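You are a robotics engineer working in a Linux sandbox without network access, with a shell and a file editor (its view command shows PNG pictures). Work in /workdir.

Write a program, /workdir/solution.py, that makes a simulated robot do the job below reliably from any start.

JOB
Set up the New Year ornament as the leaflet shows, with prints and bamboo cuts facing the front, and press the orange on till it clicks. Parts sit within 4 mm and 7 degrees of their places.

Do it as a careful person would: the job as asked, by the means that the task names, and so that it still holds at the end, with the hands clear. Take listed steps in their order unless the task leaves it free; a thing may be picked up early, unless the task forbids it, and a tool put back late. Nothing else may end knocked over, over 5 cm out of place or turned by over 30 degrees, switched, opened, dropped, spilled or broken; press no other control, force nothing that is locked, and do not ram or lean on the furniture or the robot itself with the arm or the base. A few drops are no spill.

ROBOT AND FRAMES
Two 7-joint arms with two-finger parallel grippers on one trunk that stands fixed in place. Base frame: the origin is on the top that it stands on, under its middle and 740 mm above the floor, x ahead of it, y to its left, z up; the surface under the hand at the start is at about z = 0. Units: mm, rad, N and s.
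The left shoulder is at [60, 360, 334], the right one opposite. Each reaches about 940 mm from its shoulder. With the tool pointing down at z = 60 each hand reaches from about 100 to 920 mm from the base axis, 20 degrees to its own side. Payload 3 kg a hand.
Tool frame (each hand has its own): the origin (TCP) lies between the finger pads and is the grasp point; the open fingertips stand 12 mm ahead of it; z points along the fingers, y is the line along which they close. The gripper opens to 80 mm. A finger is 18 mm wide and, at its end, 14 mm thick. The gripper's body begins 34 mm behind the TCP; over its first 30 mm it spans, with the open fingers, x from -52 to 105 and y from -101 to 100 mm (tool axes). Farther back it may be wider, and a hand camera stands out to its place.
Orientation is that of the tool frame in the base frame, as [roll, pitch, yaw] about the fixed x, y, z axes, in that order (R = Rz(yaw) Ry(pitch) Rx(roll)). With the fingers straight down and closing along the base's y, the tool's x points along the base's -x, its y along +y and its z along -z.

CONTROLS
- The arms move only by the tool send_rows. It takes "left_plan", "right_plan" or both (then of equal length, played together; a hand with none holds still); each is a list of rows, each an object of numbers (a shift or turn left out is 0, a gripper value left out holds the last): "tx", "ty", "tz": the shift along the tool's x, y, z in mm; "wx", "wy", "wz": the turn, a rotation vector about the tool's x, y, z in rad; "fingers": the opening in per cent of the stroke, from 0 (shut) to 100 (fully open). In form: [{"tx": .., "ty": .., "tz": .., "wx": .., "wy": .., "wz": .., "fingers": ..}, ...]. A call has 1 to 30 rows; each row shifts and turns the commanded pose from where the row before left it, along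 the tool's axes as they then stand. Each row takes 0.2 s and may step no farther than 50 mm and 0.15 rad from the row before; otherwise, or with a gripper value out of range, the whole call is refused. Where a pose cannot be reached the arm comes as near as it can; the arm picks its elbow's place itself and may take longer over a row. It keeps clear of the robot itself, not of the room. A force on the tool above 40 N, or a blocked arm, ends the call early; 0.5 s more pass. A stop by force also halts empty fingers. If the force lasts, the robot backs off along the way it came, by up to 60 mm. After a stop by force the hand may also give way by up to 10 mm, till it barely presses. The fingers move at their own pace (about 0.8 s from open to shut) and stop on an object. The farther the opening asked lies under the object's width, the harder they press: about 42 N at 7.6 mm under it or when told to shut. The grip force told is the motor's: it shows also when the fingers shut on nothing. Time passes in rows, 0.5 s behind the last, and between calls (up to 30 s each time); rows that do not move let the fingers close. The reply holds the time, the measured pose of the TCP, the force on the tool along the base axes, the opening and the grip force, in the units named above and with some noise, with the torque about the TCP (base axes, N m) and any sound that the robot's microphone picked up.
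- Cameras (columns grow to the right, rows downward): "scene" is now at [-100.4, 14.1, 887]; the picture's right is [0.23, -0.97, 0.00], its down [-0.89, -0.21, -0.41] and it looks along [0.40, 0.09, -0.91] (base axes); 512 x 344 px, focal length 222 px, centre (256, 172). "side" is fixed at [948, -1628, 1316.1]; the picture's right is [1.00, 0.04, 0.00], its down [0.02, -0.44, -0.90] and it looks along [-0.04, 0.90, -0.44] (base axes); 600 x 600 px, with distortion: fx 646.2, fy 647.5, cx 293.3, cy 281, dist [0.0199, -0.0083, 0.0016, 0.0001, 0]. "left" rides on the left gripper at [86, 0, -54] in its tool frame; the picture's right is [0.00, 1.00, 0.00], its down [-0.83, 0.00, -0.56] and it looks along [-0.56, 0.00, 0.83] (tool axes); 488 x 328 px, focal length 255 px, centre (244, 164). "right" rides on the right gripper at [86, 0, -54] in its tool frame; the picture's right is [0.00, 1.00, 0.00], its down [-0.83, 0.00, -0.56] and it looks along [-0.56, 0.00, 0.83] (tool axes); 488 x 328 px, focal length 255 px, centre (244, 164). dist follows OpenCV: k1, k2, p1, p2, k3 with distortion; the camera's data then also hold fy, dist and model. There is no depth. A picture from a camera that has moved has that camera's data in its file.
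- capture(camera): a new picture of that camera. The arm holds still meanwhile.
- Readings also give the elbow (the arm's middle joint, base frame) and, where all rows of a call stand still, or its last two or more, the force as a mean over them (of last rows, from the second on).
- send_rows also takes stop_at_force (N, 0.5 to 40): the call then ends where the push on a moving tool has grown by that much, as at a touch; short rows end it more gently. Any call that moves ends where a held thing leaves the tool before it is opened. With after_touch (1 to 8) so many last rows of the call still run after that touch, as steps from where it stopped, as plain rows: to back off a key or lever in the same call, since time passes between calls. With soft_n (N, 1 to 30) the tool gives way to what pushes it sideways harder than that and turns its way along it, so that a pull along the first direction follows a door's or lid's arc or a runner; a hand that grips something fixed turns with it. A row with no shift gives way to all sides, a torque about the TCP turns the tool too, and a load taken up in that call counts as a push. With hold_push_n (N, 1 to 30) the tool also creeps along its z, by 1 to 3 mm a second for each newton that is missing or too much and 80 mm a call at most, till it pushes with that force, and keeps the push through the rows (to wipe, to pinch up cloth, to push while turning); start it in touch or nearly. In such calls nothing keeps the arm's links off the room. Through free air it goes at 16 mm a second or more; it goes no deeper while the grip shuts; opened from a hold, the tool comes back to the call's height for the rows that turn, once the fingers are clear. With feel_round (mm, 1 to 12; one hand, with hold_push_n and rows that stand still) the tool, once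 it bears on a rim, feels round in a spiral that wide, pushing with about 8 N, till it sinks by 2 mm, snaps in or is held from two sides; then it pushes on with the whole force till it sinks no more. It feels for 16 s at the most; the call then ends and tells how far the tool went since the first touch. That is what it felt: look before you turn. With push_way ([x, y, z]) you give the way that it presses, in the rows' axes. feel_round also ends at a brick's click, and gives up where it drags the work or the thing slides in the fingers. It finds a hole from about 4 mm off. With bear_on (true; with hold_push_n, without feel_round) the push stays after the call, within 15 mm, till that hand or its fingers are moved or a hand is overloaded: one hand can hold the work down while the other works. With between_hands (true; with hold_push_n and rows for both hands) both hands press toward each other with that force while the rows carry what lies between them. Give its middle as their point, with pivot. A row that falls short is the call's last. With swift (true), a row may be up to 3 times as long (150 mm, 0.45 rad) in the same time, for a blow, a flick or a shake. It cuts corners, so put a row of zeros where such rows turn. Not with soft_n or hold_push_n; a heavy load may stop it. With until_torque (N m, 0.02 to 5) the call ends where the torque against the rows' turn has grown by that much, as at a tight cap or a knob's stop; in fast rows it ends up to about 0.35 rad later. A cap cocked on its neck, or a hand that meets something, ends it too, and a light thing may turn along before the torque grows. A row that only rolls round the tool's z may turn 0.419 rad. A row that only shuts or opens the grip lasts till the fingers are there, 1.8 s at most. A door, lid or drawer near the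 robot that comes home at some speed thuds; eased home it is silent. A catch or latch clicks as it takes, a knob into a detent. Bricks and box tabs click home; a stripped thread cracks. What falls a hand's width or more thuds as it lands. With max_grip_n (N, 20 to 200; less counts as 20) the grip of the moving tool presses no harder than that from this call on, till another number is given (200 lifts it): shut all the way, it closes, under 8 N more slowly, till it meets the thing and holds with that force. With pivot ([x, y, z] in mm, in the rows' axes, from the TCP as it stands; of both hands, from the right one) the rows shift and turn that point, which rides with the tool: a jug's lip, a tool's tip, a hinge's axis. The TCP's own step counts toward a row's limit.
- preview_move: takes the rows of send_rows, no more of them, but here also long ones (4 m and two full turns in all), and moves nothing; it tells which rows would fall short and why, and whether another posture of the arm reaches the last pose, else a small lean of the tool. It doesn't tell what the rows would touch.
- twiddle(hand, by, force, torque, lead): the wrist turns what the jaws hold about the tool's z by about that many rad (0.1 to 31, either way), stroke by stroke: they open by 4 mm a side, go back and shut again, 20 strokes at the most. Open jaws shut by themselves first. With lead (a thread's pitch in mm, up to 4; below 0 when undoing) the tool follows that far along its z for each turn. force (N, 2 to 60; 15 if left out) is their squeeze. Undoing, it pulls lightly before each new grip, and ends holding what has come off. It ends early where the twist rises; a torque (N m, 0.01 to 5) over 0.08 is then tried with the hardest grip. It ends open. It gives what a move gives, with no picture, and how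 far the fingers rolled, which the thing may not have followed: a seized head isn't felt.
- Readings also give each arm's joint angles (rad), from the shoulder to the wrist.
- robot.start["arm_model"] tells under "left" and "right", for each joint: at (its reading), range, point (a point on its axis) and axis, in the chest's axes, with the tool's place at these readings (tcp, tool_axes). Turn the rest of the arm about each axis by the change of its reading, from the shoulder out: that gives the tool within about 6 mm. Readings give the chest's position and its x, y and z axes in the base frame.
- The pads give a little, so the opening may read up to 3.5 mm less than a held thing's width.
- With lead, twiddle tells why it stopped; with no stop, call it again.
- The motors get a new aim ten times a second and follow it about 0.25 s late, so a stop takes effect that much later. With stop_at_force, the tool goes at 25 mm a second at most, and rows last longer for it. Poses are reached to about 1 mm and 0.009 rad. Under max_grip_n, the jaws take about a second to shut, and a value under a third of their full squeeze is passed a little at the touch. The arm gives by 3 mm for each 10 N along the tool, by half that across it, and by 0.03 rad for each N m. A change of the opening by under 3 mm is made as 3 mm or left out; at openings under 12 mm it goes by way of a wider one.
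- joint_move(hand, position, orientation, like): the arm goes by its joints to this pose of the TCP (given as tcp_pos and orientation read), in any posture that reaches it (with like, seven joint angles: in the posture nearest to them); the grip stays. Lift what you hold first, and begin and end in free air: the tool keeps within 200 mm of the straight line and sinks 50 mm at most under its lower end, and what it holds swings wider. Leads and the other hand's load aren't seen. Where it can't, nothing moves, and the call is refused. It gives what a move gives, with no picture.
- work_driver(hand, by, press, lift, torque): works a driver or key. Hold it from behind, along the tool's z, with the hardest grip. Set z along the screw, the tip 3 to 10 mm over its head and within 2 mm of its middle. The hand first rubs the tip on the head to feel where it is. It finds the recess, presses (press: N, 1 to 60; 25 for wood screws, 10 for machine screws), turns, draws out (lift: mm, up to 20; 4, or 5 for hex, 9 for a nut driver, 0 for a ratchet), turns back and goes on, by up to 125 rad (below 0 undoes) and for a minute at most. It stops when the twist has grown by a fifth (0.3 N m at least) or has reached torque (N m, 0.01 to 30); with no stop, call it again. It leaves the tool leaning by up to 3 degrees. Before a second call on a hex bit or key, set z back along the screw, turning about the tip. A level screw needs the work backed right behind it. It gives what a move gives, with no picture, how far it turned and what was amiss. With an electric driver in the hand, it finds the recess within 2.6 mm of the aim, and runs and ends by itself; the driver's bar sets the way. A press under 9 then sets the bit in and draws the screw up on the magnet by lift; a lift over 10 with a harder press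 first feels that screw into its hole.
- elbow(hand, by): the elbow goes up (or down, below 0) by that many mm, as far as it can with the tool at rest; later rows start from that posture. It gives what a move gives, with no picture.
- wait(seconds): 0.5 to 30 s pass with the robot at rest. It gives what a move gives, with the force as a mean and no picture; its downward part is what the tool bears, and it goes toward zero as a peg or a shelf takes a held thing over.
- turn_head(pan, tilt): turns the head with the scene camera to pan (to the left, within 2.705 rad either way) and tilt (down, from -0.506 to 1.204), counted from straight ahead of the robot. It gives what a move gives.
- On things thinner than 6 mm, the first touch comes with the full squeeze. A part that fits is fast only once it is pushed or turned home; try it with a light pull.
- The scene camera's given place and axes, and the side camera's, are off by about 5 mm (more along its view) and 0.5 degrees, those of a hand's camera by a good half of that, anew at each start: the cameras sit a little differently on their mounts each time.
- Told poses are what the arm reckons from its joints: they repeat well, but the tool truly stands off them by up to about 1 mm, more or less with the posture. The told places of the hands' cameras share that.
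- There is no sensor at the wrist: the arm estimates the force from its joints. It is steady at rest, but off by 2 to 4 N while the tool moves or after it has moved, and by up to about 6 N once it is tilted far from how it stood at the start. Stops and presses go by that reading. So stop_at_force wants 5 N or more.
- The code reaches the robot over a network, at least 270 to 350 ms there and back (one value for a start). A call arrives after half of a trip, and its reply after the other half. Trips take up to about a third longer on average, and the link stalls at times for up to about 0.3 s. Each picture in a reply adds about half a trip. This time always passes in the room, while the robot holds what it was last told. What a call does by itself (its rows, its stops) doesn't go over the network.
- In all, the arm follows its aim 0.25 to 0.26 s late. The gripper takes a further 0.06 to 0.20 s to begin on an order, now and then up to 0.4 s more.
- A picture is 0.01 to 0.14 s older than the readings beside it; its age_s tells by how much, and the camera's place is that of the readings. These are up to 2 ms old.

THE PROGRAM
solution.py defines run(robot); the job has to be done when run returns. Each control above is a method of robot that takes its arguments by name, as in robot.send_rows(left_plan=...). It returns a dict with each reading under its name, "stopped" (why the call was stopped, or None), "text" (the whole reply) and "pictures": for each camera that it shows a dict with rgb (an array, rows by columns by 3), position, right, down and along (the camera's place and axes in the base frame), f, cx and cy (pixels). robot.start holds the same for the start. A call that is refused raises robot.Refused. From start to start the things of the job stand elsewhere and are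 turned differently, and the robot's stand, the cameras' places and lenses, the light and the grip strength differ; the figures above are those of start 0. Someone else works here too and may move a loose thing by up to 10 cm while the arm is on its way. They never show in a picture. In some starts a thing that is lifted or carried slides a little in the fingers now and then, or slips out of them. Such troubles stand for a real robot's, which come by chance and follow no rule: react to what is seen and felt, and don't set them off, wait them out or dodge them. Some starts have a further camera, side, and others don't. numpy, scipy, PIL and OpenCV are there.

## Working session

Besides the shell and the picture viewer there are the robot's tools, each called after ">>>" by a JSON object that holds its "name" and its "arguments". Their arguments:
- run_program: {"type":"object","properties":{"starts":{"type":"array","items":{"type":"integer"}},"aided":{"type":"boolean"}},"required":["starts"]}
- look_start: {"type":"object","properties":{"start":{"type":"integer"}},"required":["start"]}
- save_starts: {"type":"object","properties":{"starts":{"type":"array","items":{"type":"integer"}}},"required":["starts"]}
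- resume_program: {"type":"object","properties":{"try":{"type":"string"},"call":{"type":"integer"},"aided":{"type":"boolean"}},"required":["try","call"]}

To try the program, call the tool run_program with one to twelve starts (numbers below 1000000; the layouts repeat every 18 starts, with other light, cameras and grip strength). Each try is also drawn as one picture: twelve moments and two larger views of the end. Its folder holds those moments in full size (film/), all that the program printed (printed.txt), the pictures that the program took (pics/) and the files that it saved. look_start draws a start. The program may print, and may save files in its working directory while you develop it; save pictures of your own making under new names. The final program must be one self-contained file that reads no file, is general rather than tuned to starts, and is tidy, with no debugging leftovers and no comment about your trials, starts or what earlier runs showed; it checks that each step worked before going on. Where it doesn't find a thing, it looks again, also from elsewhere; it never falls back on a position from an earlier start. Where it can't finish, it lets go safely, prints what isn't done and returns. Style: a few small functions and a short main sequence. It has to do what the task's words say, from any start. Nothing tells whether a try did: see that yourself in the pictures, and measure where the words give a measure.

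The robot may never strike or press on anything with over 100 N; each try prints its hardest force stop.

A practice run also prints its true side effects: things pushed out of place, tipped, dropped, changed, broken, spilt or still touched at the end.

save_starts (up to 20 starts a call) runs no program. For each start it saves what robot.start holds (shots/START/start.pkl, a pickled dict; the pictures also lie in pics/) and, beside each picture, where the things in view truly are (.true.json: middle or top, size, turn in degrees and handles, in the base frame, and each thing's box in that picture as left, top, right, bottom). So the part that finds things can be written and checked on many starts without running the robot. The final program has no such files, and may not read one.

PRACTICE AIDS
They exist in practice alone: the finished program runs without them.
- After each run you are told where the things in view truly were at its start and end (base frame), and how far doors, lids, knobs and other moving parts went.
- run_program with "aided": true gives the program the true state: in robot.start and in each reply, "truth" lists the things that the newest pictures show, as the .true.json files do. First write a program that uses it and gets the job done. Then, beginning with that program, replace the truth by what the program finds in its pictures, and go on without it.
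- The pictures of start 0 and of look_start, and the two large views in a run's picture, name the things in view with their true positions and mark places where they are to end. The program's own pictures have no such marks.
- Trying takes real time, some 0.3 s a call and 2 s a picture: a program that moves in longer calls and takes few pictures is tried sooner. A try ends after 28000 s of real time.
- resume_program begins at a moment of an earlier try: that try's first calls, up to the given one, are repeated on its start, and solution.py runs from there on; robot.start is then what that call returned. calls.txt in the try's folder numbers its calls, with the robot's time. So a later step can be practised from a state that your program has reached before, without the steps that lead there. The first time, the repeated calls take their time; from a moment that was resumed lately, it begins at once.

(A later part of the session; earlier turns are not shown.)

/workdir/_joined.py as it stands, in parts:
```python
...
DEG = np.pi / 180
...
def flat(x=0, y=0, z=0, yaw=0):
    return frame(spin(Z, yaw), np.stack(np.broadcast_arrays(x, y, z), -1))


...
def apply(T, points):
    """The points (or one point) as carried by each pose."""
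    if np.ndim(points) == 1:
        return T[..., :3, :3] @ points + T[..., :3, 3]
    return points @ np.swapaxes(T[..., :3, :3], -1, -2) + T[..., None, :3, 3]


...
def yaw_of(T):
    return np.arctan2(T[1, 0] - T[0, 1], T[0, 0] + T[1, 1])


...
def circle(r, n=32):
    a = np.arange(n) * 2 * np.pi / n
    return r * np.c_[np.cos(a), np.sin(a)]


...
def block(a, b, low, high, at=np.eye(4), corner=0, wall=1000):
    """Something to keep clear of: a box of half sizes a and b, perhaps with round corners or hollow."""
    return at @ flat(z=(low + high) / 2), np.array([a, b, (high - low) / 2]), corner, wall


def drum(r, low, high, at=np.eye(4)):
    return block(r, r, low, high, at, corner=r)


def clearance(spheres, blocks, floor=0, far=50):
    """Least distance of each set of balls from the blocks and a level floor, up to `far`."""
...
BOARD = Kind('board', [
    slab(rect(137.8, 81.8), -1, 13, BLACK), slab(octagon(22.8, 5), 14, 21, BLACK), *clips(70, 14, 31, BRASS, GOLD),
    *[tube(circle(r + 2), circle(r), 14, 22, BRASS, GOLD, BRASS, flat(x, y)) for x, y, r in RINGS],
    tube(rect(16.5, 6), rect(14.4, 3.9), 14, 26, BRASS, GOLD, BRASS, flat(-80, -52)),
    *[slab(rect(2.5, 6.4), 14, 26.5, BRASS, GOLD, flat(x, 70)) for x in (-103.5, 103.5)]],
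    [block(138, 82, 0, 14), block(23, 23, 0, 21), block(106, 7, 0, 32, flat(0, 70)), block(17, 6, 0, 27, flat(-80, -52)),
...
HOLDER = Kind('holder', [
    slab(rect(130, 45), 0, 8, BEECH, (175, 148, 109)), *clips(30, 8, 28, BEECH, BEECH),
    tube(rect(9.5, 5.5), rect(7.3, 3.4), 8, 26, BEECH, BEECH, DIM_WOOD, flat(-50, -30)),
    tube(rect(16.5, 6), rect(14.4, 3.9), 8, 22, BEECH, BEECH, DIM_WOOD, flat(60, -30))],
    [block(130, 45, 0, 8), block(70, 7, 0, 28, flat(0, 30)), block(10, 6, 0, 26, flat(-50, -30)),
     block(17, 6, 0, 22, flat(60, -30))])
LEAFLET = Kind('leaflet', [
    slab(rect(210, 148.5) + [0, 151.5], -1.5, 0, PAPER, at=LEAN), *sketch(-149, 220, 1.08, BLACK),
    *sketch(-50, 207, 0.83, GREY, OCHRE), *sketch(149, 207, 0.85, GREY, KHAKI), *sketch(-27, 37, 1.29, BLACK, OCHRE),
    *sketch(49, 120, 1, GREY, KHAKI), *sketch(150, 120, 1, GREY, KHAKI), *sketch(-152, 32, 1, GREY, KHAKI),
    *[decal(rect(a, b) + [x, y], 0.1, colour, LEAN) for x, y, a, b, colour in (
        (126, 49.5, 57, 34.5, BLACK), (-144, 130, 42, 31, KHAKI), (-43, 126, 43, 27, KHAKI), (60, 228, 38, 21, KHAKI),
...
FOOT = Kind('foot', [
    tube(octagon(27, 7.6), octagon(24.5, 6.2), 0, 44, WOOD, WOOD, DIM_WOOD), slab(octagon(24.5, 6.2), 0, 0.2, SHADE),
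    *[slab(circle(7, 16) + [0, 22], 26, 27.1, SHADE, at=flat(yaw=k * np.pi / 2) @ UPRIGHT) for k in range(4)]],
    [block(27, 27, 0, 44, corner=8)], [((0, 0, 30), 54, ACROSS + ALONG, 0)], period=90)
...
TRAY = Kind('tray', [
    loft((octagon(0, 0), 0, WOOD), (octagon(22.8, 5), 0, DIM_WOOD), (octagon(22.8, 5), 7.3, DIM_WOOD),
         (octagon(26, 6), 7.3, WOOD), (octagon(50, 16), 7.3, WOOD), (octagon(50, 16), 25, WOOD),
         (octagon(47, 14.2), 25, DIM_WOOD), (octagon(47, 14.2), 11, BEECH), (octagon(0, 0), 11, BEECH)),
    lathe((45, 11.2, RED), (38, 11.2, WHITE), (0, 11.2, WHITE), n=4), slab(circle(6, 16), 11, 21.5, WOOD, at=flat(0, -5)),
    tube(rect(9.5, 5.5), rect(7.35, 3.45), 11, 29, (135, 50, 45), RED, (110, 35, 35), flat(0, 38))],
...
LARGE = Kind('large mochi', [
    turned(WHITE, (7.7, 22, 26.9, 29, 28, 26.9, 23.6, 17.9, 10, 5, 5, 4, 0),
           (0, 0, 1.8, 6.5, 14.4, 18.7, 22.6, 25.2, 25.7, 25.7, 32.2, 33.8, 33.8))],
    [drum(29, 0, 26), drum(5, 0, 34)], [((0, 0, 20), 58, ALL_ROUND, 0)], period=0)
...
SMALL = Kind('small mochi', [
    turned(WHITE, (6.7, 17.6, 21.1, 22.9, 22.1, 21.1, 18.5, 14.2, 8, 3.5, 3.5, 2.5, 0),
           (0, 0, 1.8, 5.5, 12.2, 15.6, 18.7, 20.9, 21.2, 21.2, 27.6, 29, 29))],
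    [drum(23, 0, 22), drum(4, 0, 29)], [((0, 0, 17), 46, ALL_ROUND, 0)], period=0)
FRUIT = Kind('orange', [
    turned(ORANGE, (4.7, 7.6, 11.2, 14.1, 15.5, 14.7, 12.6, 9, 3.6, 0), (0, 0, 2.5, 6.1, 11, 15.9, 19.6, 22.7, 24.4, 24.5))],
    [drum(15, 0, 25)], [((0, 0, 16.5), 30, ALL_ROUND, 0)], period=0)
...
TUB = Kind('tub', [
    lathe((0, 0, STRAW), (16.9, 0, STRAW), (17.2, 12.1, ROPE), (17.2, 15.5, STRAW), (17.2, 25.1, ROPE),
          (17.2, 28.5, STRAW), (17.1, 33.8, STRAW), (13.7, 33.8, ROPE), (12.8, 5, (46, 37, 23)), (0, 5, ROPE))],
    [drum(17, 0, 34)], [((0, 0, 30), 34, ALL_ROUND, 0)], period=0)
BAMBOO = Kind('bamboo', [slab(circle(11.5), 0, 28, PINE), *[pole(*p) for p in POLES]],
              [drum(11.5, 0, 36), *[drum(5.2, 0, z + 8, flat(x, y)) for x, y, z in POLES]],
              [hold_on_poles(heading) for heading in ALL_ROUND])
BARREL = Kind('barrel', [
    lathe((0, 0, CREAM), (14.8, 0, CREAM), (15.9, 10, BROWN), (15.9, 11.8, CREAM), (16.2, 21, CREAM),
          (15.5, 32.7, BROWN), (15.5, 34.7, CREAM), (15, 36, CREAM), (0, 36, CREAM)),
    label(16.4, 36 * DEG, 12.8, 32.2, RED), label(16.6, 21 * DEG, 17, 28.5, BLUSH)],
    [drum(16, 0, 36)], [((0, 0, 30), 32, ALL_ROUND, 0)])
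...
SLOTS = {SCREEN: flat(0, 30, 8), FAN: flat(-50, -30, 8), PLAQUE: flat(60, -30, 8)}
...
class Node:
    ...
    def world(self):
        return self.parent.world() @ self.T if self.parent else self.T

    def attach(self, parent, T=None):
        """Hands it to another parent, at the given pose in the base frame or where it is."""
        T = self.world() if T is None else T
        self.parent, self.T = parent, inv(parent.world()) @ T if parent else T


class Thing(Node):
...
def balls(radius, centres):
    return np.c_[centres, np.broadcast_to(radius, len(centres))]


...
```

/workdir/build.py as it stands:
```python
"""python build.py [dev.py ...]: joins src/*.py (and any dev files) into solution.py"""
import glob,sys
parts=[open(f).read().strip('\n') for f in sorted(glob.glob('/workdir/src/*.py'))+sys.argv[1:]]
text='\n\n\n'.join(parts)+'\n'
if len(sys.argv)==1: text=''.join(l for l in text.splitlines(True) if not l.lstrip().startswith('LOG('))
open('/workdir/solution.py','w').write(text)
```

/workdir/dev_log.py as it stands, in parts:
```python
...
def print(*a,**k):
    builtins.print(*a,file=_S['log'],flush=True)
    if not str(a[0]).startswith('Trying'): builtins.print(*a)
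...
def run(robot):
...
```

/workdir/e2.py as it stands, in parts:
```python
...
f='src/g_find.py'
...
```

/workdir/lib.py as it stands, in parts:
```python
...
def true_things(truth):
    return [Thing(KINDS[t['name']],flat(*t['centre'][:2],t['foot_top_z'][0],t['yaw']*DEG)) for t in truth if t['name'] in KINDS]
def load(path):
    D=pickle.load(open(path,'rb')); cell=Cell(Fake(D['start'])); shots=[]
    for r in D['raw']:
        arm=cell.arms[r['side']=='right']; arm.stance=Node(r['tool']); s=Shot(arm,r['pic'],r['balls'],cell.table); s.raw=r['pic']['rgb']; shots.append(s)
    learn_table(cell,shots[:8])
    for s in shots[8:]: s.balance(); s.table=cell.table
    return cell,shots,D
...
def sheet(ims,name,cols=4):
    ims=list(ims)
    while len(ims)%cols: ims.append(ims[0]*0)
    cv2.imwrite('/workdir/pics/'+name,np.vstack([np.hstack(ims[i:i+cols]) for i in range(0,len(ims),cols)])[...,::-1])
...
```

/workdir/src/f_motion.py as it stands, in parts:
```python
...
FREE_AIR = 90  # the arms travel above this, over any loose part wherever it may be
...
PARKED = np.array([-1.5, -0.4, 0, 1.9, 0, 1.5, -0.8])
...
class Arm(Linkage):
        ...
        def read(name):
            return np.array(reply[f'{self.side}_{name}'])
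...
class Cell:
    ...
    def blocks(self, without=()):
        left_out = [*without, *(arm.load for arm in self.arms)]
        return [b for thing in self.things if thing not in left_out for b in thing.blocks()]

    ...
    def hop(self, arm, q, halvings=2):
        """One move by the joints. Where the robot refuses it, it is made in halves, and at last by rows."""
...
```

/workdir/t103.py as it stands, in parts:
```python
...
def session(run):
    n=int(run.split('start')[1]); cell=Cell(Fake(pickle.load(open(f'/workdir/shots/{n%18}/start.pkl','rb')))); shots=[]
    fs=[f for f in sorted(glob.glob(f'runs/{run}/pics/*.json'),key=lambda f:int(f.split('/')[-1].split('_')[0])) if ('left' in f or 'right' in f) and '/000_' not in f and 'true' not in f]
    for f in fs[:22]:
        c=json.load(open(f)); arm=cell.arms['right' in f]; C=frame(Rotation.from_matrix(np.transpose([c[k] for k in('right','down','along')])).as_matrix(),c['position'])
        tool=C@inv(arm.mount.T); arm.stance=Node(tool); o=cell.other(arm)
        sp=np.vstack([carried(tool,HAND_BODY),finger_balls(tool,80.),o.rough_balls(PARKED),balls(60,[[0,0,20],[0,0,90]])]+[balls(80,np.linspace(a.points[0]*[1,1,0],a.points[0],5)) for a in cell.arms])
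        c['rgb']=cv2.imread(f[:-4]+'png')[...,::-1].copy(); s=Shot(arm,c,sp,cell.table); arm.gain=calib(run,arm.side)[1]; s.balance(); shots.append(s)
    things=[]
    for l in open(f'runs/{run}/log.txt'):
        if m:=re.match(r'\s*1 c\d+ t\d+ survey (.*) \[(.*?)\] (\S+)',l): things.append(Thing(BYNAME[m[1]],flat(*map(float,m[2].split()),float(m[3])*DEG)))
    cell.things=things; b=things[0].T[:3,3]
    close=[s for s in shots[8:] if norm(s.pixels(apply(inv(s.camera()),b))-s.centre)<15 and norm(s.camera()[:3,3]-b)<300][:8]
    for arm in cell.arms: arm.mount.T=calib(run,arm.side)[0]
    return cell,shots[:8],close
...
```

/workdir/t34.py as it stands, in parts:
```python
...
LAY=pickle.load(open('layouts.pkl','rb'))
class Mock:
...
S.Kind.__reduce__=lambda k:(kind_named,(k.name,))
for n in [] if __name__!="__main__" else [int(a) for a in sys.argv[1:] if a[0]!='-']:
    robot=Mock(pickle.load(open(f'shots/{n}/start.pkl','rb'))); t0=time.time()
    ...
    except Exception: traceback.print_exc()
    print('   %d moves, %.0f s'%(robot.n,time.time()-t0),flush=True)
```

```bash
cd /workdir && cat src/d_vision.py; python build.py; python -m pyflakes solution.py 2>&1 | head; awk 'length>120' solution.py | wc -l; awk '{ if (length>m) m=length } END {print m}' solution.py; wc -l solution.py
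```

```text
# ---------------------------------------------------------------- pictures

def tint(rgb):
    """Brightness and two hues, in units of their usual scatter."""
    r, g, b = np.moveaxis(np.log(np.maximum(np.float32(rgb), 0) + 14), -1, 0)
    hues = 4 * np.arcsinh(7.5 * (r - g) - 0.67), 3.5 * np.arcsinh(5.3 * b - 2.65 * (r + g) + 1.33)
    return np.stack([1.6 * (r + g + b), *hues], -1)


def agreement(a, b):
    """Log likelihood that two tints are of one colour."""
    return np.maximum(-dot(a - b, a - b) / 2, -4)


class Shot:
    """A picture from a hand's camera, with the robot's balls as they then stood and the table's edges."""

    def __init__(self, arm, picture, robot_balls, table):
        self.arm, self.stance, self.balls, self.table = arm, arm.stance, robot_balls, table
        self.f, self.centre = picture['f'], np.array([picture['cx'], picture['cy']]) - 0.5
        self.image = cv2.GaussianBlur(picture['rgb'].astype(np.float32), (0, 0), 0.5)
        self.size = np.array(self.image.shape[1::-1])

    def balance(self):
        """Scales the colours so that the table looks the same in every camera and light."""
        self.image /= self.arm.gain
        self.tint = tint(self.image)

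    def exposed(self, colours):
        """Colours as this camera can show them."""
        return np.minimum(colours, 253 / self.arm.gain)

    def pad_colour(self):
        """The colour of the open fingers' pads, which stay dark where the table is overexposed."""
        pads = grid((7, 9, 11), (-49, -47, -45, 45, 47, 49), (3, 5, 7))
        u, v = self.pixels(apply(inv(self.arm.mount.T), pads)).astype(int).T
        return np.median(self.image[v, u], 0)

    def camera(self):
        return self.stance.T @ self.arm.mount.T

    def view(self, thing):
        return inv(self.camera()) @ thing.world()

    def pixels(self, points):
        return points[..., :2] / np.maximum(points[..., 2:], 1) * self.f + self.centre

    def rays(self, pixels):
        return np.c_[(pixels - self.centre) / self.f, np.ones(len(pixels))]

    def within(self, pixels):
        return ((pixels > 3) & (pixels < self.size - 4)).all(-1)

    def trace(self, rays, things):
        """Depth and colour of what each ray meets; NaN where the colour is not known."""
        camera, along = self.camera(), unit(rays)
        depth = -camera[2, 3] / np.minimum(rays @ camera[2, :3], -1e-3)
        spot = apply(camera, rays * depth[:, None])
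        colour = np.where(on_table(self.table, spot)[:, None], TABLE, np.nan)
        for thing in things:
            view, shape = self.view(thing), thing.shape
            near = np.flatnonzero(norm(np.cross(along, apply(view, shape.middle))) < shape.radius)
            if len(near):
                faces = apply(view, shape.faces.reshape(-1, 3)).reshape(-1, 3, 3)
                front = np.flatnonzero(dot(shape.normals @ view[:3, :3].T, faces[:, 0]) < -1e-3)
                which, nearness = cast(faces[front], rays[near])
                hit = nearness * depth[near] > 1
                met = front[which[hit]]
                depth[near[hit]] = 1 / nearness[hit]
                colour[near[hit]] = shape.lit(met, shape.normals[met] @ thing.world()[2, :3])
        spheres = carried(inv(camera), self.balls)
        spheres = spheres[(norm(spheres[:, :3]) > spheres[:, 3] + 30) & (spheres[:, 2] > 0)].astype(np.float32)
        ahead = along.astype(np.float32) @ spheres[:, :3].T
        inside = (spheres[:, 3] + 1.5) ** 2 - dot(spheres[:, :3], spheres[:, :3]) + ahead ** 2
        robot = np.where((inside > 0) & (ahead > 0), ahead - np.sqrt(abs(inside)), np.inf)
        robot = robot.min(1, initial=np.inf) * along[:, 2]
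        colour[robot < depth] = np.nan
        return np.minimum(depth, robot), colour

    def outline(self, thing, things):
        """Points on the edges that a thing should show, their directions, and the colour steps across them."""
        view, shape = self.view(thing), thing.shape
        ends = apply(view, shape.ends.reshape(-1, 3)).reshape(-1, 2, 3)
        facing = dot(shape.sides @ view[:3, :3].T, ends.mean(1)[:, None]) < 0
        edges = np.flatnonzero(facing.any(1) & shape.marked | (facing[:, 0] != facing[:, 1]))
        lengths = norm(ends[edges, 1] - ends[edges, 0]) / np.maximum(ends[edges, :, 2].mean(1), 80) * self.f
        run, step = np.r_[0, np.cumsum(lengths)], max(2, lengths.sum() / 1200)
        marks = np.arange(step / 2, run[-1], step)
        k = np.searchsorted(run, marks) - 1
        first, way = shape.ends[edges[k], 0], np.diff(shape.ends[edges[k]], axis=1)[:, 0]
        points, way = first + way * ((marks - run[k]) / lengths[k])[:, None], unit(way)
        seen, pixels, normals = self.project(thing, points, way)
        keep = self.within(pixels) & (seen[:, 2] > 25)
        points, way, seen, pixels, normals = (a[keep] for a in (points, way, seen, pixels, normals))
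        depth, colour = self.trace(self.rays(np.vstack([pixels + k * normals for k in (0, -0.7, 0.7)])), things)
        keep, (_, before, after) = np.split(depth, 3)[0] > seen[:, 2] - 0.6, np.split(self.exposed(colour), 3)
        return points[keep], way[keep], (after - before)[keep]

    def project(self, thing, points, way):
        """Edge points in the camera's frame, their pixels, and the edges' normals in the picture."""
        view = self.view(thing)
        seen, pixels = apply(view, points), self.pixels(apply(view, points))
        return seen, pixels, unit(self.pixels(apply(view, points + 0.1 * way)) - pixels) @ [[0, -1], [1, 0]]

    def seek(self, pixels, normals, steps, reach, lenience=0.45):
        """How far along each normal the picture has an edge, and how clearly (0 to 1).

        An edge with other colours than expected, as beside a shadow, counts by the share `lenience`."""
        s, rows = np.arange(-np.ceil(reach) - 1, np.ceil(reach) + 1.1, 0.5), np.arange(len(pixels))
        line, side = pixels[:, None] + normals[:, None] * s[:, None], (normals @ [[0, 1], [-1, 0]])[:, None]
        profile = sum(cv2.remap(self.image, np.float32(line + k * side), None, cv2.INTER_CUBIC) for k in (-1, 0, 1)) / 3
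        slope, s = profile[:, 2:] - profile[:, :-2], s[2:-2]
        expected = np.maximum(dot(slope, unit(steps)[:, None]), lenience * norm(slope))
        answer = np.where(norm(steps)[:, None] > 45, expected, norm(slope))
        left, middle, right = answer[:, :-2], answer[:, 1:-1], answer[:, 2:]
        peaks = np.where((middle >= left) & (middle > right), middle, 0) * np.exp(-(s / reach) ** 2 / 2)
        best = peaks.argmax(1)
        a, b, c, strength = left[rows, best], middle[rows, best], right[rows, best], peaks[rows, best]
        offset = s[best] + np.clip((a - c) / np.minimum(a - 2 * b + c, -1e-6), -1, 1) / 4
        return offset, np.clip(strength / 25, 0, 1) * (strength > 4)

    def edge_match(self, thing, things, poses):
        """For each pose near the thing's present one, how well its edges would lie on those in the picture."""
        points, way, steps = (a[::2] for a in self.outline(thing, things))
        if not len(points):
            return np.zeros(len(poses))
        normals, soft = self.project(thing, points, way)[2], cv2.GaussianBlur(self.image, (0, 0), 1.2)
        pixels = self.pixels(apply(inv(self.camera()) @ poses, points))
        before, after = (cv2.remap(soft, np.float32(pixels + k * normals), None, cv2.INTER_LINEAR) for k in (-1.5, 1.5))
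        answer = np.fmax(dot(after - before, unit(steps)), norm(after - before) / 2)
        return (np.clip(answer, 0, 25) * self.within(pixels)).sum(1) / (len(points) + 40)

    def bare_table(self):
        """The points of the table's plane that nothing of the robot hides, and their colours."""
        pixels = grid(*(range(8, n - 8, 6) for n in self.size))
        depth, colour = self.trace(self.rays(pixels), [])
        free = ~np.isnan(colour[:, 0])
        u, v = pixels[free].astype(int).T
        return apply(self.camera(), self.rays(pixels[free]) * depth[free, None]), cv2.blur(self.image, (7, 7))[v, u]

    def set_backdrop(self, things):
        """Notes for each pixel how near the known things are, and how well they explain its colour."""
        columns, rows = self.size // 4
        depth, colour = self.trace(self.rays(grid(range(rows), range(columns))[:, ::-1] * 4 + 1.5), things)
        self.depth, colour = (cv2.resize(np.float32(a).reshape(rows, columns, -1), tuple(self.size.tolist()),
                                         interpolation=cv2.INTER_NEAREST) for a in (depth, colour))
        fits = [agreement(self.tint, tint(self.exposed(colour * k))) - abs(k - 1) for k in (1.15, 1, 0.8, 0.62)]
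        self.explained = np.nan_to_num(np.max(fits, 0), nan=-0.5)

    def strangeness(self, points):
        """How badly the backdrop explains the pixels around the points (0 to 4); NaN where they are out of view."""
        seen = apply(inv(self.camera()), points)
        pixels = self.pixels(seen)
        u, v = np.clip(pixels, 0, self.size - 1).astype(int).T
        in_view = self.within(pixels) & (seen[:, 2] > 25) & (seen[:, 2] < self.depth[v, u] + 6)
        return np.where(in_view, -cv2.blur(self.explained, (9, 9))[v, u], np.nan)

    def likeness(self, kind, poses, dots):
        """For each pose, how much better the thing explains the colours than the backdrop, and its area in view."""
        shape, views = kind.shape, np.float32(inv(self.camera()) @ poses)
        score, area = np.zeros((2, len(poses)))
        middle = apply(views, shape.middle)
        which = np.flatnonzero((abs(middle[:, :2]) < middle[:, 2:] * self.size / 2 / self.f + shape.radius).all(1))
        normals = shape.normals[shape.dot_faces[:dots]]
        tints = tint(self.exposed(shape.lit(shape.dot_faces[:dots], np.linspace(-1, 1, 21)[:, None])))
        for part in np.array_split(which, len(which) * dots // 200000 + 1):
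            eyes, points = inv(views[part])[:, :3, 3], apply(views[part], np.float32(shape.dots[:dots]))
            pixels, depth = self.pixels(points), np.maximum(points[..., 2], 60)
            u, v = np.moveaxis(np.clip(pixels + 0.5, 0, self.size - 1).astype(int), -1, 0)
            shown = shape.shown[((eyes - shape.middle) @ shape.SIDES.T).argmax(1), :dots] & self.within(pixels)
            shown &= (depth > 60) & (depth < self.depth[v, u] + 6)
            facing = np.maximum(eyes @ normals.T - dot(normals, shape.dots[:dots]), 0)
            facing *= facing > 0.2 * depth  # a glancing view shows reflections
            weight = shown * facing * shape.area / dots * self.f ** 2 / (depth * depth * depth)
            expected = tints[(poses[part, 2, :3] @ normals.T * 10 + 10.5).astype(int), np.arange(dots)]
            gain = agreement(self.tint[v, u], expected) - self.explained[v, u]
            score[part], area[part] = (weight * gain).sum(1), weight.sum(1)
        return score, area


def on_table(table, points):
    return (points[:, :2] @ table[:, :2].T + table[:, 2] < 0).all(1)


def leeway(shift, turn, lift=None, tilt=None):
    """How far a fit may move a node (one sigma, in mm and degrees), along and about its own axes."""
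    lift, tilt = lift or shift, tilt or turn
    return np.array([shift, shift, lift, tilt * DEG, tilt * DEG, turn * DEG])


def fit(shots, subjects, things, loose, reaches=(4, 3, 2, 1.5, 1.5)):
    """Adjusts the loose nodes (node: leeway) till the subjects' edges lie on those in the pictures."""
    nodes, outlines = list(loose), {}
    before, sigma = [inv(node.T) for node in nodes], np.concatenate(list(loose.values()))
    for turn, reach in enumerate(reaches):
        slopes, offsets, weights = [np.zeros((0, len(sigma)))], [[]], [[]]
        for shot, thing in itertools.product(shots, subjects):
            if turn == 0 or reaches[turn - 1] > 3:
                outlines[shot, thing] = shot.outline(thing, things)
            points, way, steps = outlines[shot, thing]
            if not len(points):
                continue
            seen, pixels, normals = shot.project(thing, points, way)
            offset, weight = shot.seek(pixels, normals, steps, reach)
            pull = np.c_[normals, -dot(normals, seen[:, :2]) / seen[:, 2]] * shot.f / seen[:, 2:]
            slope = np.zeros((len(points), len(nodes), 6))
            for sign, chain in ((1, thing.chain()), (-1, (shot.stance, shot.arm.mount))):
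                T = inv(shot.camera())
                for node in chain:
                    T = T @ node.T
                    if node in loose:
                        levers = np.cross(seen - T[:3, 3], pull)
                        slope[:, nodes.index(node)] += sign * np.c_[pull @ T[:3, :3], levers @ T[:3, :3]]
            slopes.append(slope.reshape(len(points), -1))
            offsets.append(offset)
            weights.append(weight * 80 / (80 + weight.sum()))  # a mesh's flaws are common to all its points
        J, offset, weight = map(np.concatenate, (slopes, offsets, weights))
        moved, change = np.concatenate([twist(T @ node.T) for T, node in zip(before, nodes)]), np.zeros(len(sigma))
        for scale in reach / np.array([1.5, 2, 3, 4, 4]):
            W = J.T * weight / (1 + ((offset - J @ change) / scale) ** 2)
            change = np.linalg.solve(W @ J + np.diag(sigma ** -2), W @ offset - moved / sigma ** 2)
        for node, step in zip(nodes, change.reshape(-1, 2, 3)):
            node.T = node.T @ pose(*step)


def support(shots, subjects, things, lenience=0):
    """The share of the subjects' strong edges that the pictures show within a pixel, and their number.

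    With lenience all edges count, whatever their colours."""
    found = expected = 0
    for shot, thing in itertools.product(shots, subjects):
        points, way, steps = shot.outline(thing, things)
        strong = (norm(steps) > 45) | (lenience > 0)
        if strong.any():
            _, pixels, normals = shot.project(thing, points[strong], way[strong])
            offset, weight = shot.seek(pixels, normals, steps[strong], 1.5, lenience)
            found, expected = found + ((abs(offset) < 1) & (weight > 0.2)).sum(), expected + strong.sum()
    return found / max(expected, 1), expected
python3.13: No module named pyflakes
14
125
2025 solution.py
```

```bash
cd /workdir && export OMP_NUM_THREADS=1 OPENBLAS_NUM_THREADS=1; cat > t139.py <<'E'
from t34 import *
ims=[]
for n in range(18):
    th=true_things(LAY[n]); g=lambda k:[t for t in th if t.kind is k]
    print(n,len(th),' '.join('%s(%4.0f %4.0f %4.0f)'%(k.name[:3],*g(k)[0].T[:2,3],yaw_of(g(k)[0].T)/DEG) for k in(BOARD,HOLDER,LEAFLET)),' '.join('%s(%3.0f %4.0f)'%(t.name[:3],*t.T[:2,3]) for k in (TRAY,FOOT,BAMBOO) for t in g(k)),[round(yaw_of(t.T)/DEG) for t in g(BAMBOO)])
def draw(th,label):
    im=np.full((300,450,3),255,np.uint8); P=lambda p:np.c_[225-p[:,1]*.3,270-p[:,0]*.3].astype(np.int32)
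    for t in th:
        c=apply(t.world(),t.shape.corners); cv2.fillConvexPoly(im,cv2.convexHull(P(c)),tuple(int(v*.8) for v in np.median(t.shape.colours,0)))
    for y in(-360,360): cv2.circle(im,P(np.array([[60,y]]))[0],int(104*.3),(0,0,255))
    cv2.circle(im,P(np.array([[0,0]]))[0],18,(0,0,255)); cv2.putText(im,str(label),(5,20),0,.6,(0,0,0)); im[0]=im[:,0]=0
    return im
if __name__=='__main__': sheet([draw(true_things(LAY[n]),n) for n in range(18)],'a.png',4)
E
python t139.py
```

```text
0 16 boa( 237  103  134) hol( 456 -230  -87) lea( 677  204 -102) tra(219  346) foo(373  465) bam(274 -147) bam(233 -220) [-79, -162]
1 16 boa( 345  164  -99) hol( 530 -182  -75) lea( 718  320  -89) tra(225  422) foo(505  140) bam(294  -84) bam(368 -160) [-80, -124]
2 16 boa( 421  -51  -84) hol( 477 -462  -76) lea( 675  -51 -103) tra(116  150) foo(236  -64) bam(252 -367) bam(350 -401) [-58, -155]
3 16 boa( 419   36    2) hol( 504 -206  -73) lea( 701  180  -97) tra(328  468) foo(341  309) bam(310 -104) bam(282 -237) [-63, -143]
4 16 boa( 353    9  -87) hol( 550 -322  -78) lea( 672  174  -87) tra(195  221) foo(507   78) bam(330 -242) bam(446 -254) [-43, -94]
5 16 boa( 324   -8 -176) hol( 450 -306 -101) lea( 627  110  -93) tra(470  459) foo(169  168) bam(299 -151) bam(312 -245) [-63, -164]
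6 16 boa( 377  174  -86) hol( 439 -137  -92) lea( 711  379  -92) tra(331  576) foo(506  522) bam(279   -7) bam(274  -56) [-77, -151]
7 16 boa( 166  121  -84) hol( 428 -235  -73) lea( 653  215  -94) tra(214  490) foo(466  154) bam(231  -65) bam(251 -254) [-49, -151]
8 16 boa( 306   51 -175) hol( 518 -213 -113) lea( 687  192  -96) tra(233  450) foo(247  282) bam(286 -131) bam(337 -188) [-37, -141]
9 16 boa( 372   83  -95) hol( 556 -225  -79) lea( 688  298  -90) tra(294  426) foo(409  307) bam(405 -104) bam(398 -237) [-94, -141]
10 16 boa( 358   68  -19) hol( 452 -254  -86) lea( 683  308  -90) tra(191  521) foo(353  278) bam(329 -115) bam(307 -180) [-100, -163]
11 16 boa( 240  138 -171) hol( 437 -165  -90) lea( 683  274  -91) tra(187  552) foo(291  340) bam(286  -45) bam(296 -136) [-66, -94]
12 16 boa( 254  -71   -6) hol( 460 -320  -90) lea( 586   78 -102) tra(472  391) foo(312   96) bam(379 -247) bam(311 -265) [-99, -137]
13 16 boa( 349  154  -88) hol( 442 -175  -92) lea( 697  305  -92) tra(346  543) foo(480  382) bam(254 -123) bam(300 -118) [-95, -160]
14 16 boa( 357 -121    8) hol( 458 -377  -98) lea( 702   88  -89) tra(418  266) foo(200   58) bam(300 -344) bam(275 -409) [-29, -140]
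15 16 boa( 320  130  -90) hol( 473 -167  -91) lea( 634  353  -86) tra(307  603) foo(259  329) bam(331  -82) bam(397 -155) [-88, -97]
16 16 boa( 414  126  173) hol( 464 -170 -102) lea( 695  370  -83) tra(207  505) foo(282  330) bam(278   -7) bam(300  -64) [-66, -138]
17 16 boa( 353   12  -94) hol( 535 -246  -80) lea( 710  145  -93) tra(501  324) foo(540  -51) bam(244 -257) bam(414 -345) [-41, -103]
```

View /workdir/pics/a.png

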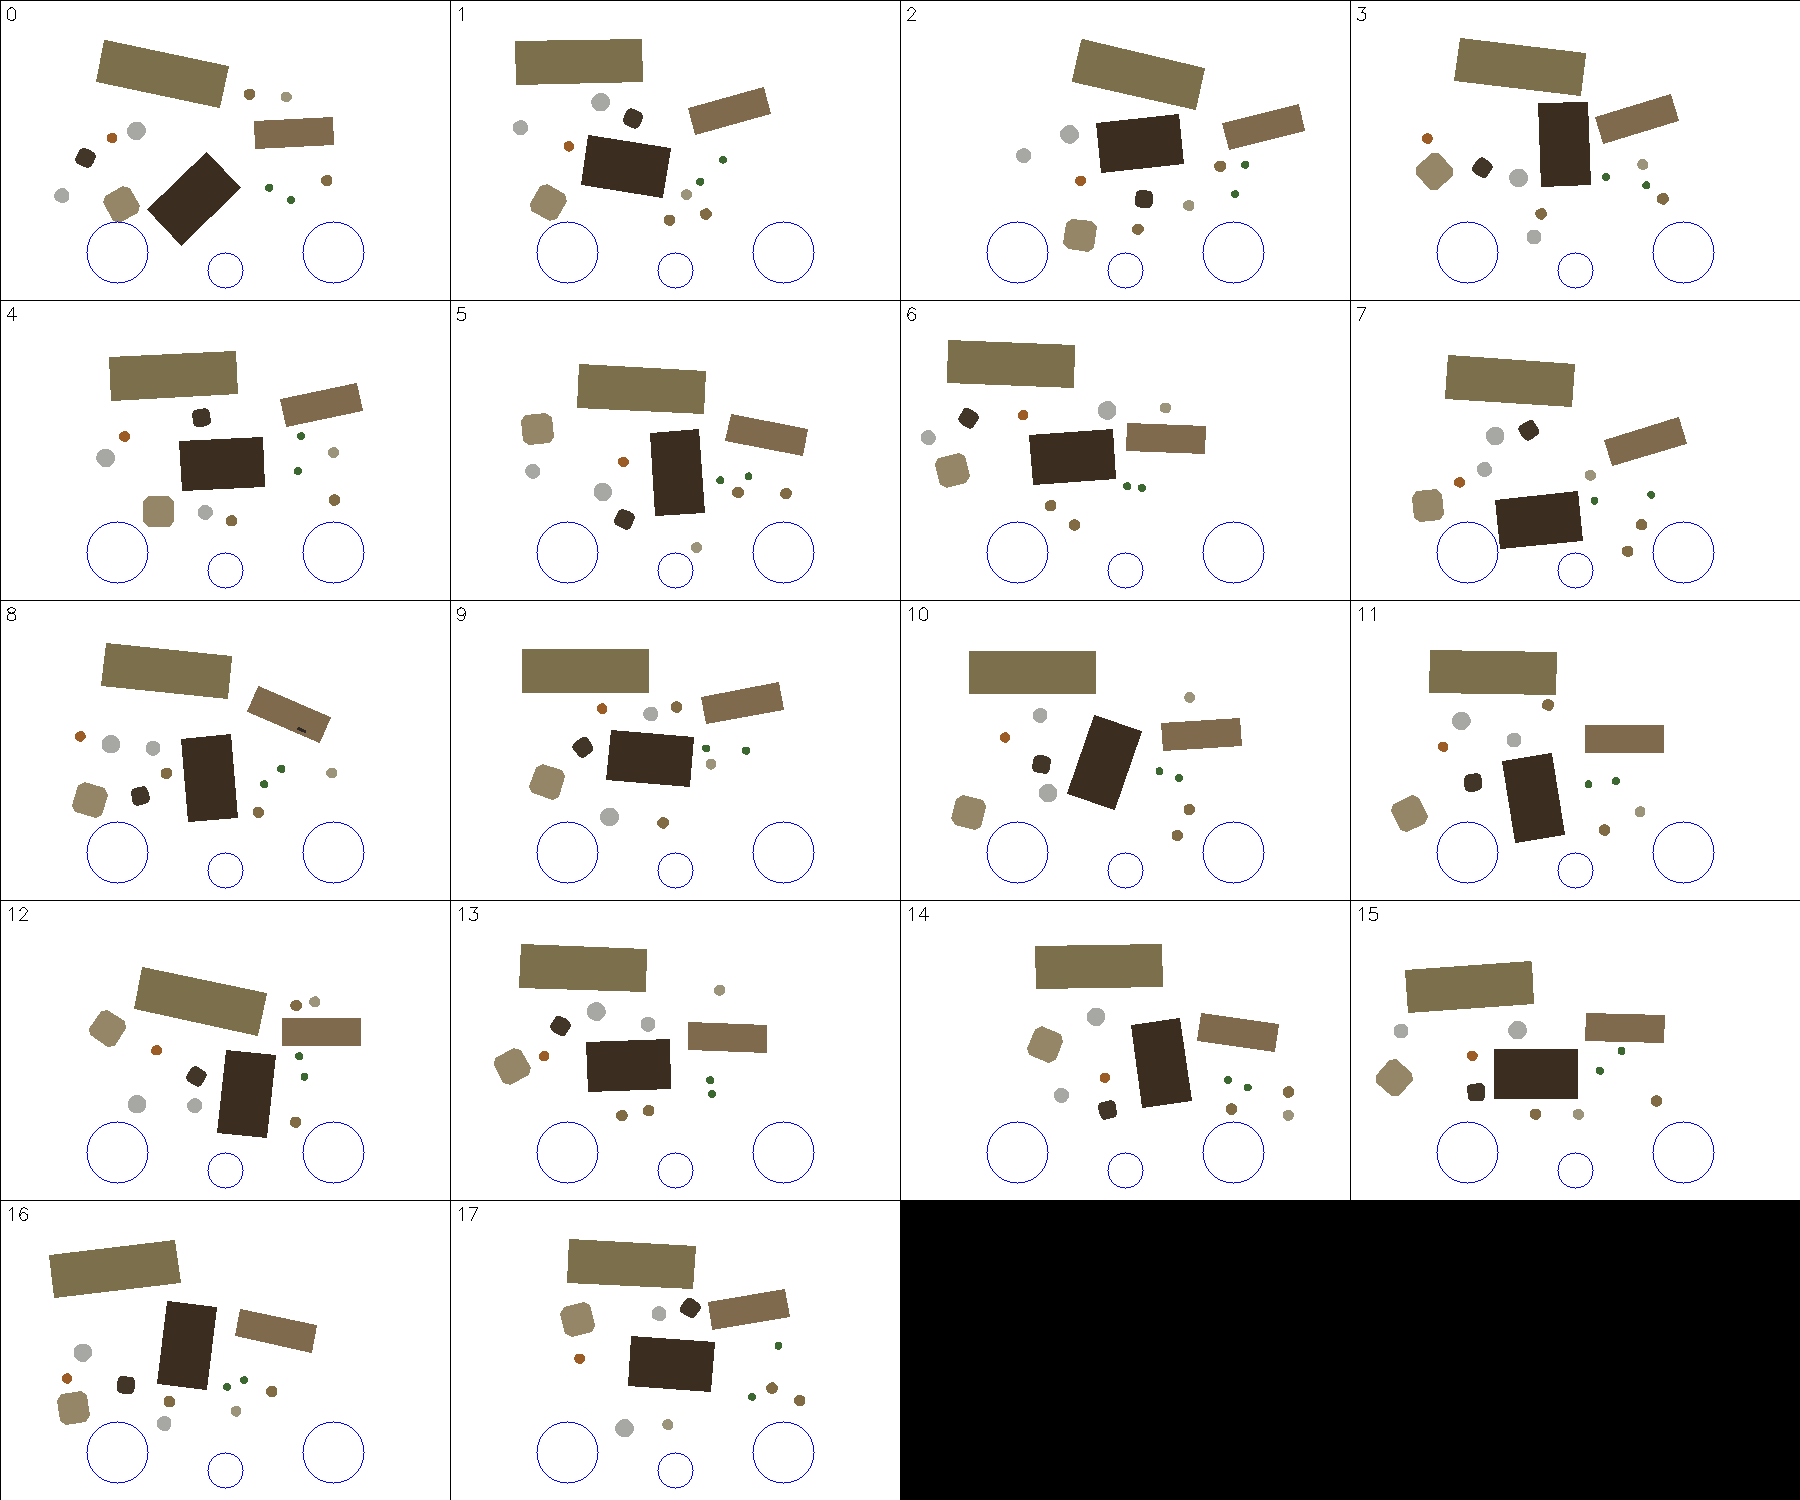

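```bash
cd /workdir && export OMP_NUM_THREADS=1 OPENBLAS_NUM_THREADS=1; python build.py dev_log.py; cat > t140.py <<'E'
"""mock runs on random layouts: t140.py seeds..."""
from t34 import *
def random_things(seed):
    r=np.random.default_rng(seed); U=r.uniform
    body=[drum(58,0,60),drum(104,0,180,flat(60,360)),drum(104,0,180,flat(60,-360))]
    def foot(t):
        c=apply(t.T,t.shape.dots[:500]); c[:,2]=4; return balls(0,c)
    def fblocks(t): return [block(215,100,0,50,t.T@flat(0,5))] if t.kind is LEAFLET else [block(50,50,0,25,t.T,22)] if t.kind is TRAY else t.blocks()
    while True:
        y0=U(-120,170); th=[]
        def add(kind,f,gapmm):
            for _ in range(300):
                t=Thing(kind,f()); s=foot(t)
                if clearance(s,[b for o in th for b in fblocks(o)],-np.inf,200)>gapmm and clearance(s,body,-np.inf)>4 and abs(t.T[1,3])<610: th.append(t); return True
        ok=add(LEAFLET,lambda:flat(720-135*U()**1.6,y0+U(40,250),0,U(-104,-80)*DEG),0)
        ok=ok and add(HOLDER,lambda:flat(U(428,556),y0-U(250,390),0,U(-113,-70)*DEG),25)
        yaw=U(-100,-80) if U()<.45 else r.choice([0,180])+U(-25,25) if U()<.7 else U(0,360)
        ok=ok and add(BOARD,lambda:flat(425-265*U()**1.5,y0+U(-50,50),0,yaw*DEG),15)
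        for k in (BAMBOO,BAMBOO): ok=ok and add(k,lambda:flat(U(230,450),y0+U(-350,-120),0,U(-165,-25)*DEG),22)
        for k in (TRAY,FOOT,LARGE,SMALL,FRUIT): ok=ok and add(k,lambda:flat(U(105,545),y0+U(150 if k is TRAY else -70,470),0,U(0,6.28)),28)
        for k in (BARREL,TUB,TUB): ok=ok and add(k,lambda:flat(U(60,600),y0+U(-430,130),0,U(0,6.28)),24)
        if ok: return th+[Thing(k,th[1].T@T) for k,T in SLOTS.items()]
def draw(th,label):
    im=np.full((300,450,3),255,np.uint8); P=lambda p:np.c_[225-p[:,1]*.3,270-p[:,0]*.3].astype(np.int32)
    for t in th:
        c=apply(t.world(),t.shape.corners); cv2.fillConvexPoly(im,cv2.convexHull(P(c)),tuple(int(v*.8) for v in np.median(t.shape.colours,0)))
        if t.kind is BOARD: cv2.line(im,*P(apply(t.T,np.array([[-100,70,0],[100,70,0.]]))),(255,200,0),2)
    for y in(-360,360): cv2.circle(im,P(np.array([[60,y]]))[0],int(104*.3),(0,0,255))
    cv2.circle(im,P(np.array([[0,0]]))[0],18,(0,0,255)); cv2.putText(im,str(label),(5,20),0,.6,(0,0,0)); im[0]=im[:,0]=0
    return im
def setup(cell,n):
    cell.robot.cell=cell; cell.things=random_things(n); cell.floor=FREE_AIR
    cell.board,cell.holder,cell.leaflet=[[t for t in cell.things if t.kind is k][0] for k in(BOARD,HOLDER,LEAFLET)]
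    for t in cell.things:
        if t.kind in SLOTS: t.attach(cell.holder)
    for a in cell.arms: cell.hop(a,PARKED)
def mock(n): return Mock(pickle.load(open(f'shots/{n%18}/start.pkl','rb')))
if __name__=='__main__':
    seeds=[int(a) for a in sys.argv[1:] if a[0]!='-']
    if '-d' in sys.argv: sheet([draw(random_things(n),n) for n in seeds],'a.png',4); sys.exit()
    for n in seeds:
        robot=mock(n); t0=time.time(); S.survey=lambda cell:setup(cell,n); S.DICE=np.random.default_rng(0); print('seed',n,flush=True)
        try: S.run(robot)
        except Exception: traceback.print_exc()
        print('   %d moves, %.0f s'%(robot.n,time.time()-t0),flush=True)
E
python t140.py -d $(seq 0 15); (python t140.py $(seq 0 2 58) > o1.txt 2>&1 &); (python t140.py $(seq 1 2 59) > o2.txt 2>&1 &)
```

```text
(no output)
```

View /workdir/pics/a.png

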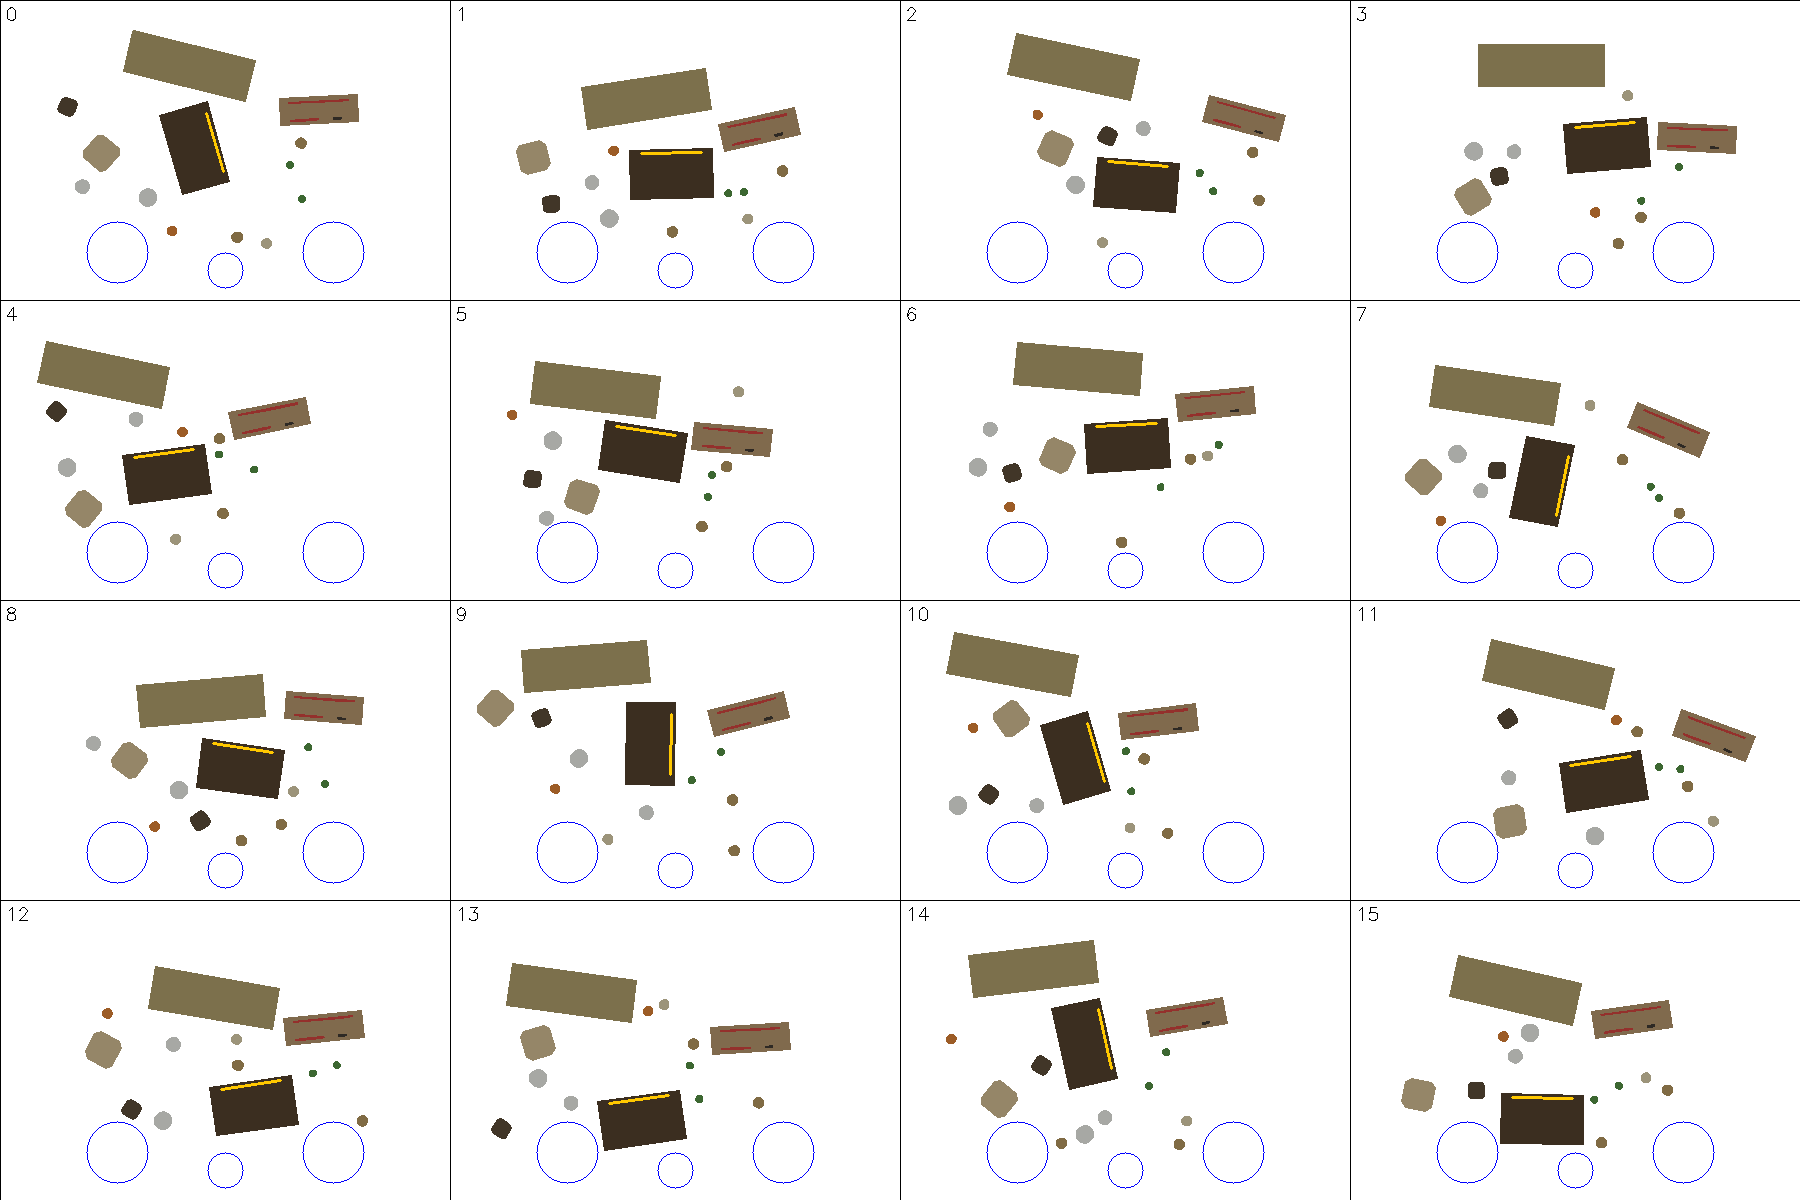

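```bash
sleep 570; cd /workdir; cat o1.txt o2.txt | grep -c moves
```

```text
14
```

```bash
sleep 575; cd /workdir; cat o1.txt o2.txt | grep -c moves
```

```text
28
```

```bash
sleep 575; cd /workdir; cat > sm.py <<'E'
import sys,re,collections
T=''.join(open(f).read() for f in sys.argv[1:]); bad=0; n=0
for b in sorted(T.split('seed ')[1:],key=lambda b:int(b.split()[0])):
    L=b.splitlines(); c=collections.Counter(re.sub(r' to \[.*| from \[.*| \[.*','',l.strip().replace('None ','')) for l in L[1:] if 'Trying again' not in l and 'another view' not in l and 'moves' not in l and 'aside' not in l)
    n+='moves' in L[-1]; bad+='Not done' in b or 'Traceback' in b
    if set(c)-{'shift'}: print(L[0],L[-1].strip(),'; '.join('%s x%d'%(k[:90],v) for k,v in c.items()))
print(bad,'bad of',n)
E
python sm.py o1.txt o2.txt
```

```text
0 bad of 43
```

```bash
sleep 560; cd /workdir; python sm.py o1.txt o2.txt; head -50 o2.txt; grep -c "another view" o1.txt o2.txt
```

```text
0 bad of 60
seed 1
   bamboo aside to [360. 400.]
   402 moves, 49 s
seed 3
   barrel aside to [200. -80.]
   378 moves, 47 s
seed 5
   tray aside to [ 600. -360.]
   382 moves, 53 s
seed 7
   tub aside to [ 360. -120.]
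   bamboo aside to [ 320. -120.]
   394 moves, 79 s
seed 9
   barrel aside to [360. 320.]
   354 moves, 49 s
seed 11
   tub aside to [440. 160.]
   bamboo aside to [440. 160.]
   barrel aside to [440. 160.]
Trying another view, as no clear way.
Trying another view, as no clear way.
Trying another view, as no clear way.
   474 moves, 86 s
seed 13
   None shift from [166.02 109.42] -82 to [235.3   69.42] -94 force [0. 0. 0.]
   bamboo aside to [ 600. -120.]
   barrel aside to [ 600. -120.]
   473 moves, 132 s
seed 15
   None shift from [169.51 109.04] -91 to [238.79  69.04] -91 force [0. 0. 0.]
   bamboo aside to [400. 320.]
Trying another view, as no clear way.
   bamboo aside to [400. 320.]
   448 moves, 105 s
seed 17
   351 moves, 35 s
seed 19
   barrel aside to [400. 280.]
   401 moves, 45 s
seed 21
   barrel aside to [600. -40.]
   410 moves, 49 s
seed 23
   426 moves, 46 s
seed 25
   None shift from [ 240.44 -108.72] 13 to [ 284.44 -108.72] 13 force [0. 0. 0.]
Trying another view, as no clear way.
Trying another view, as no clear way.
   bamboo aside to [320. 120.]
o1.txt:11
o2.txt:17
```

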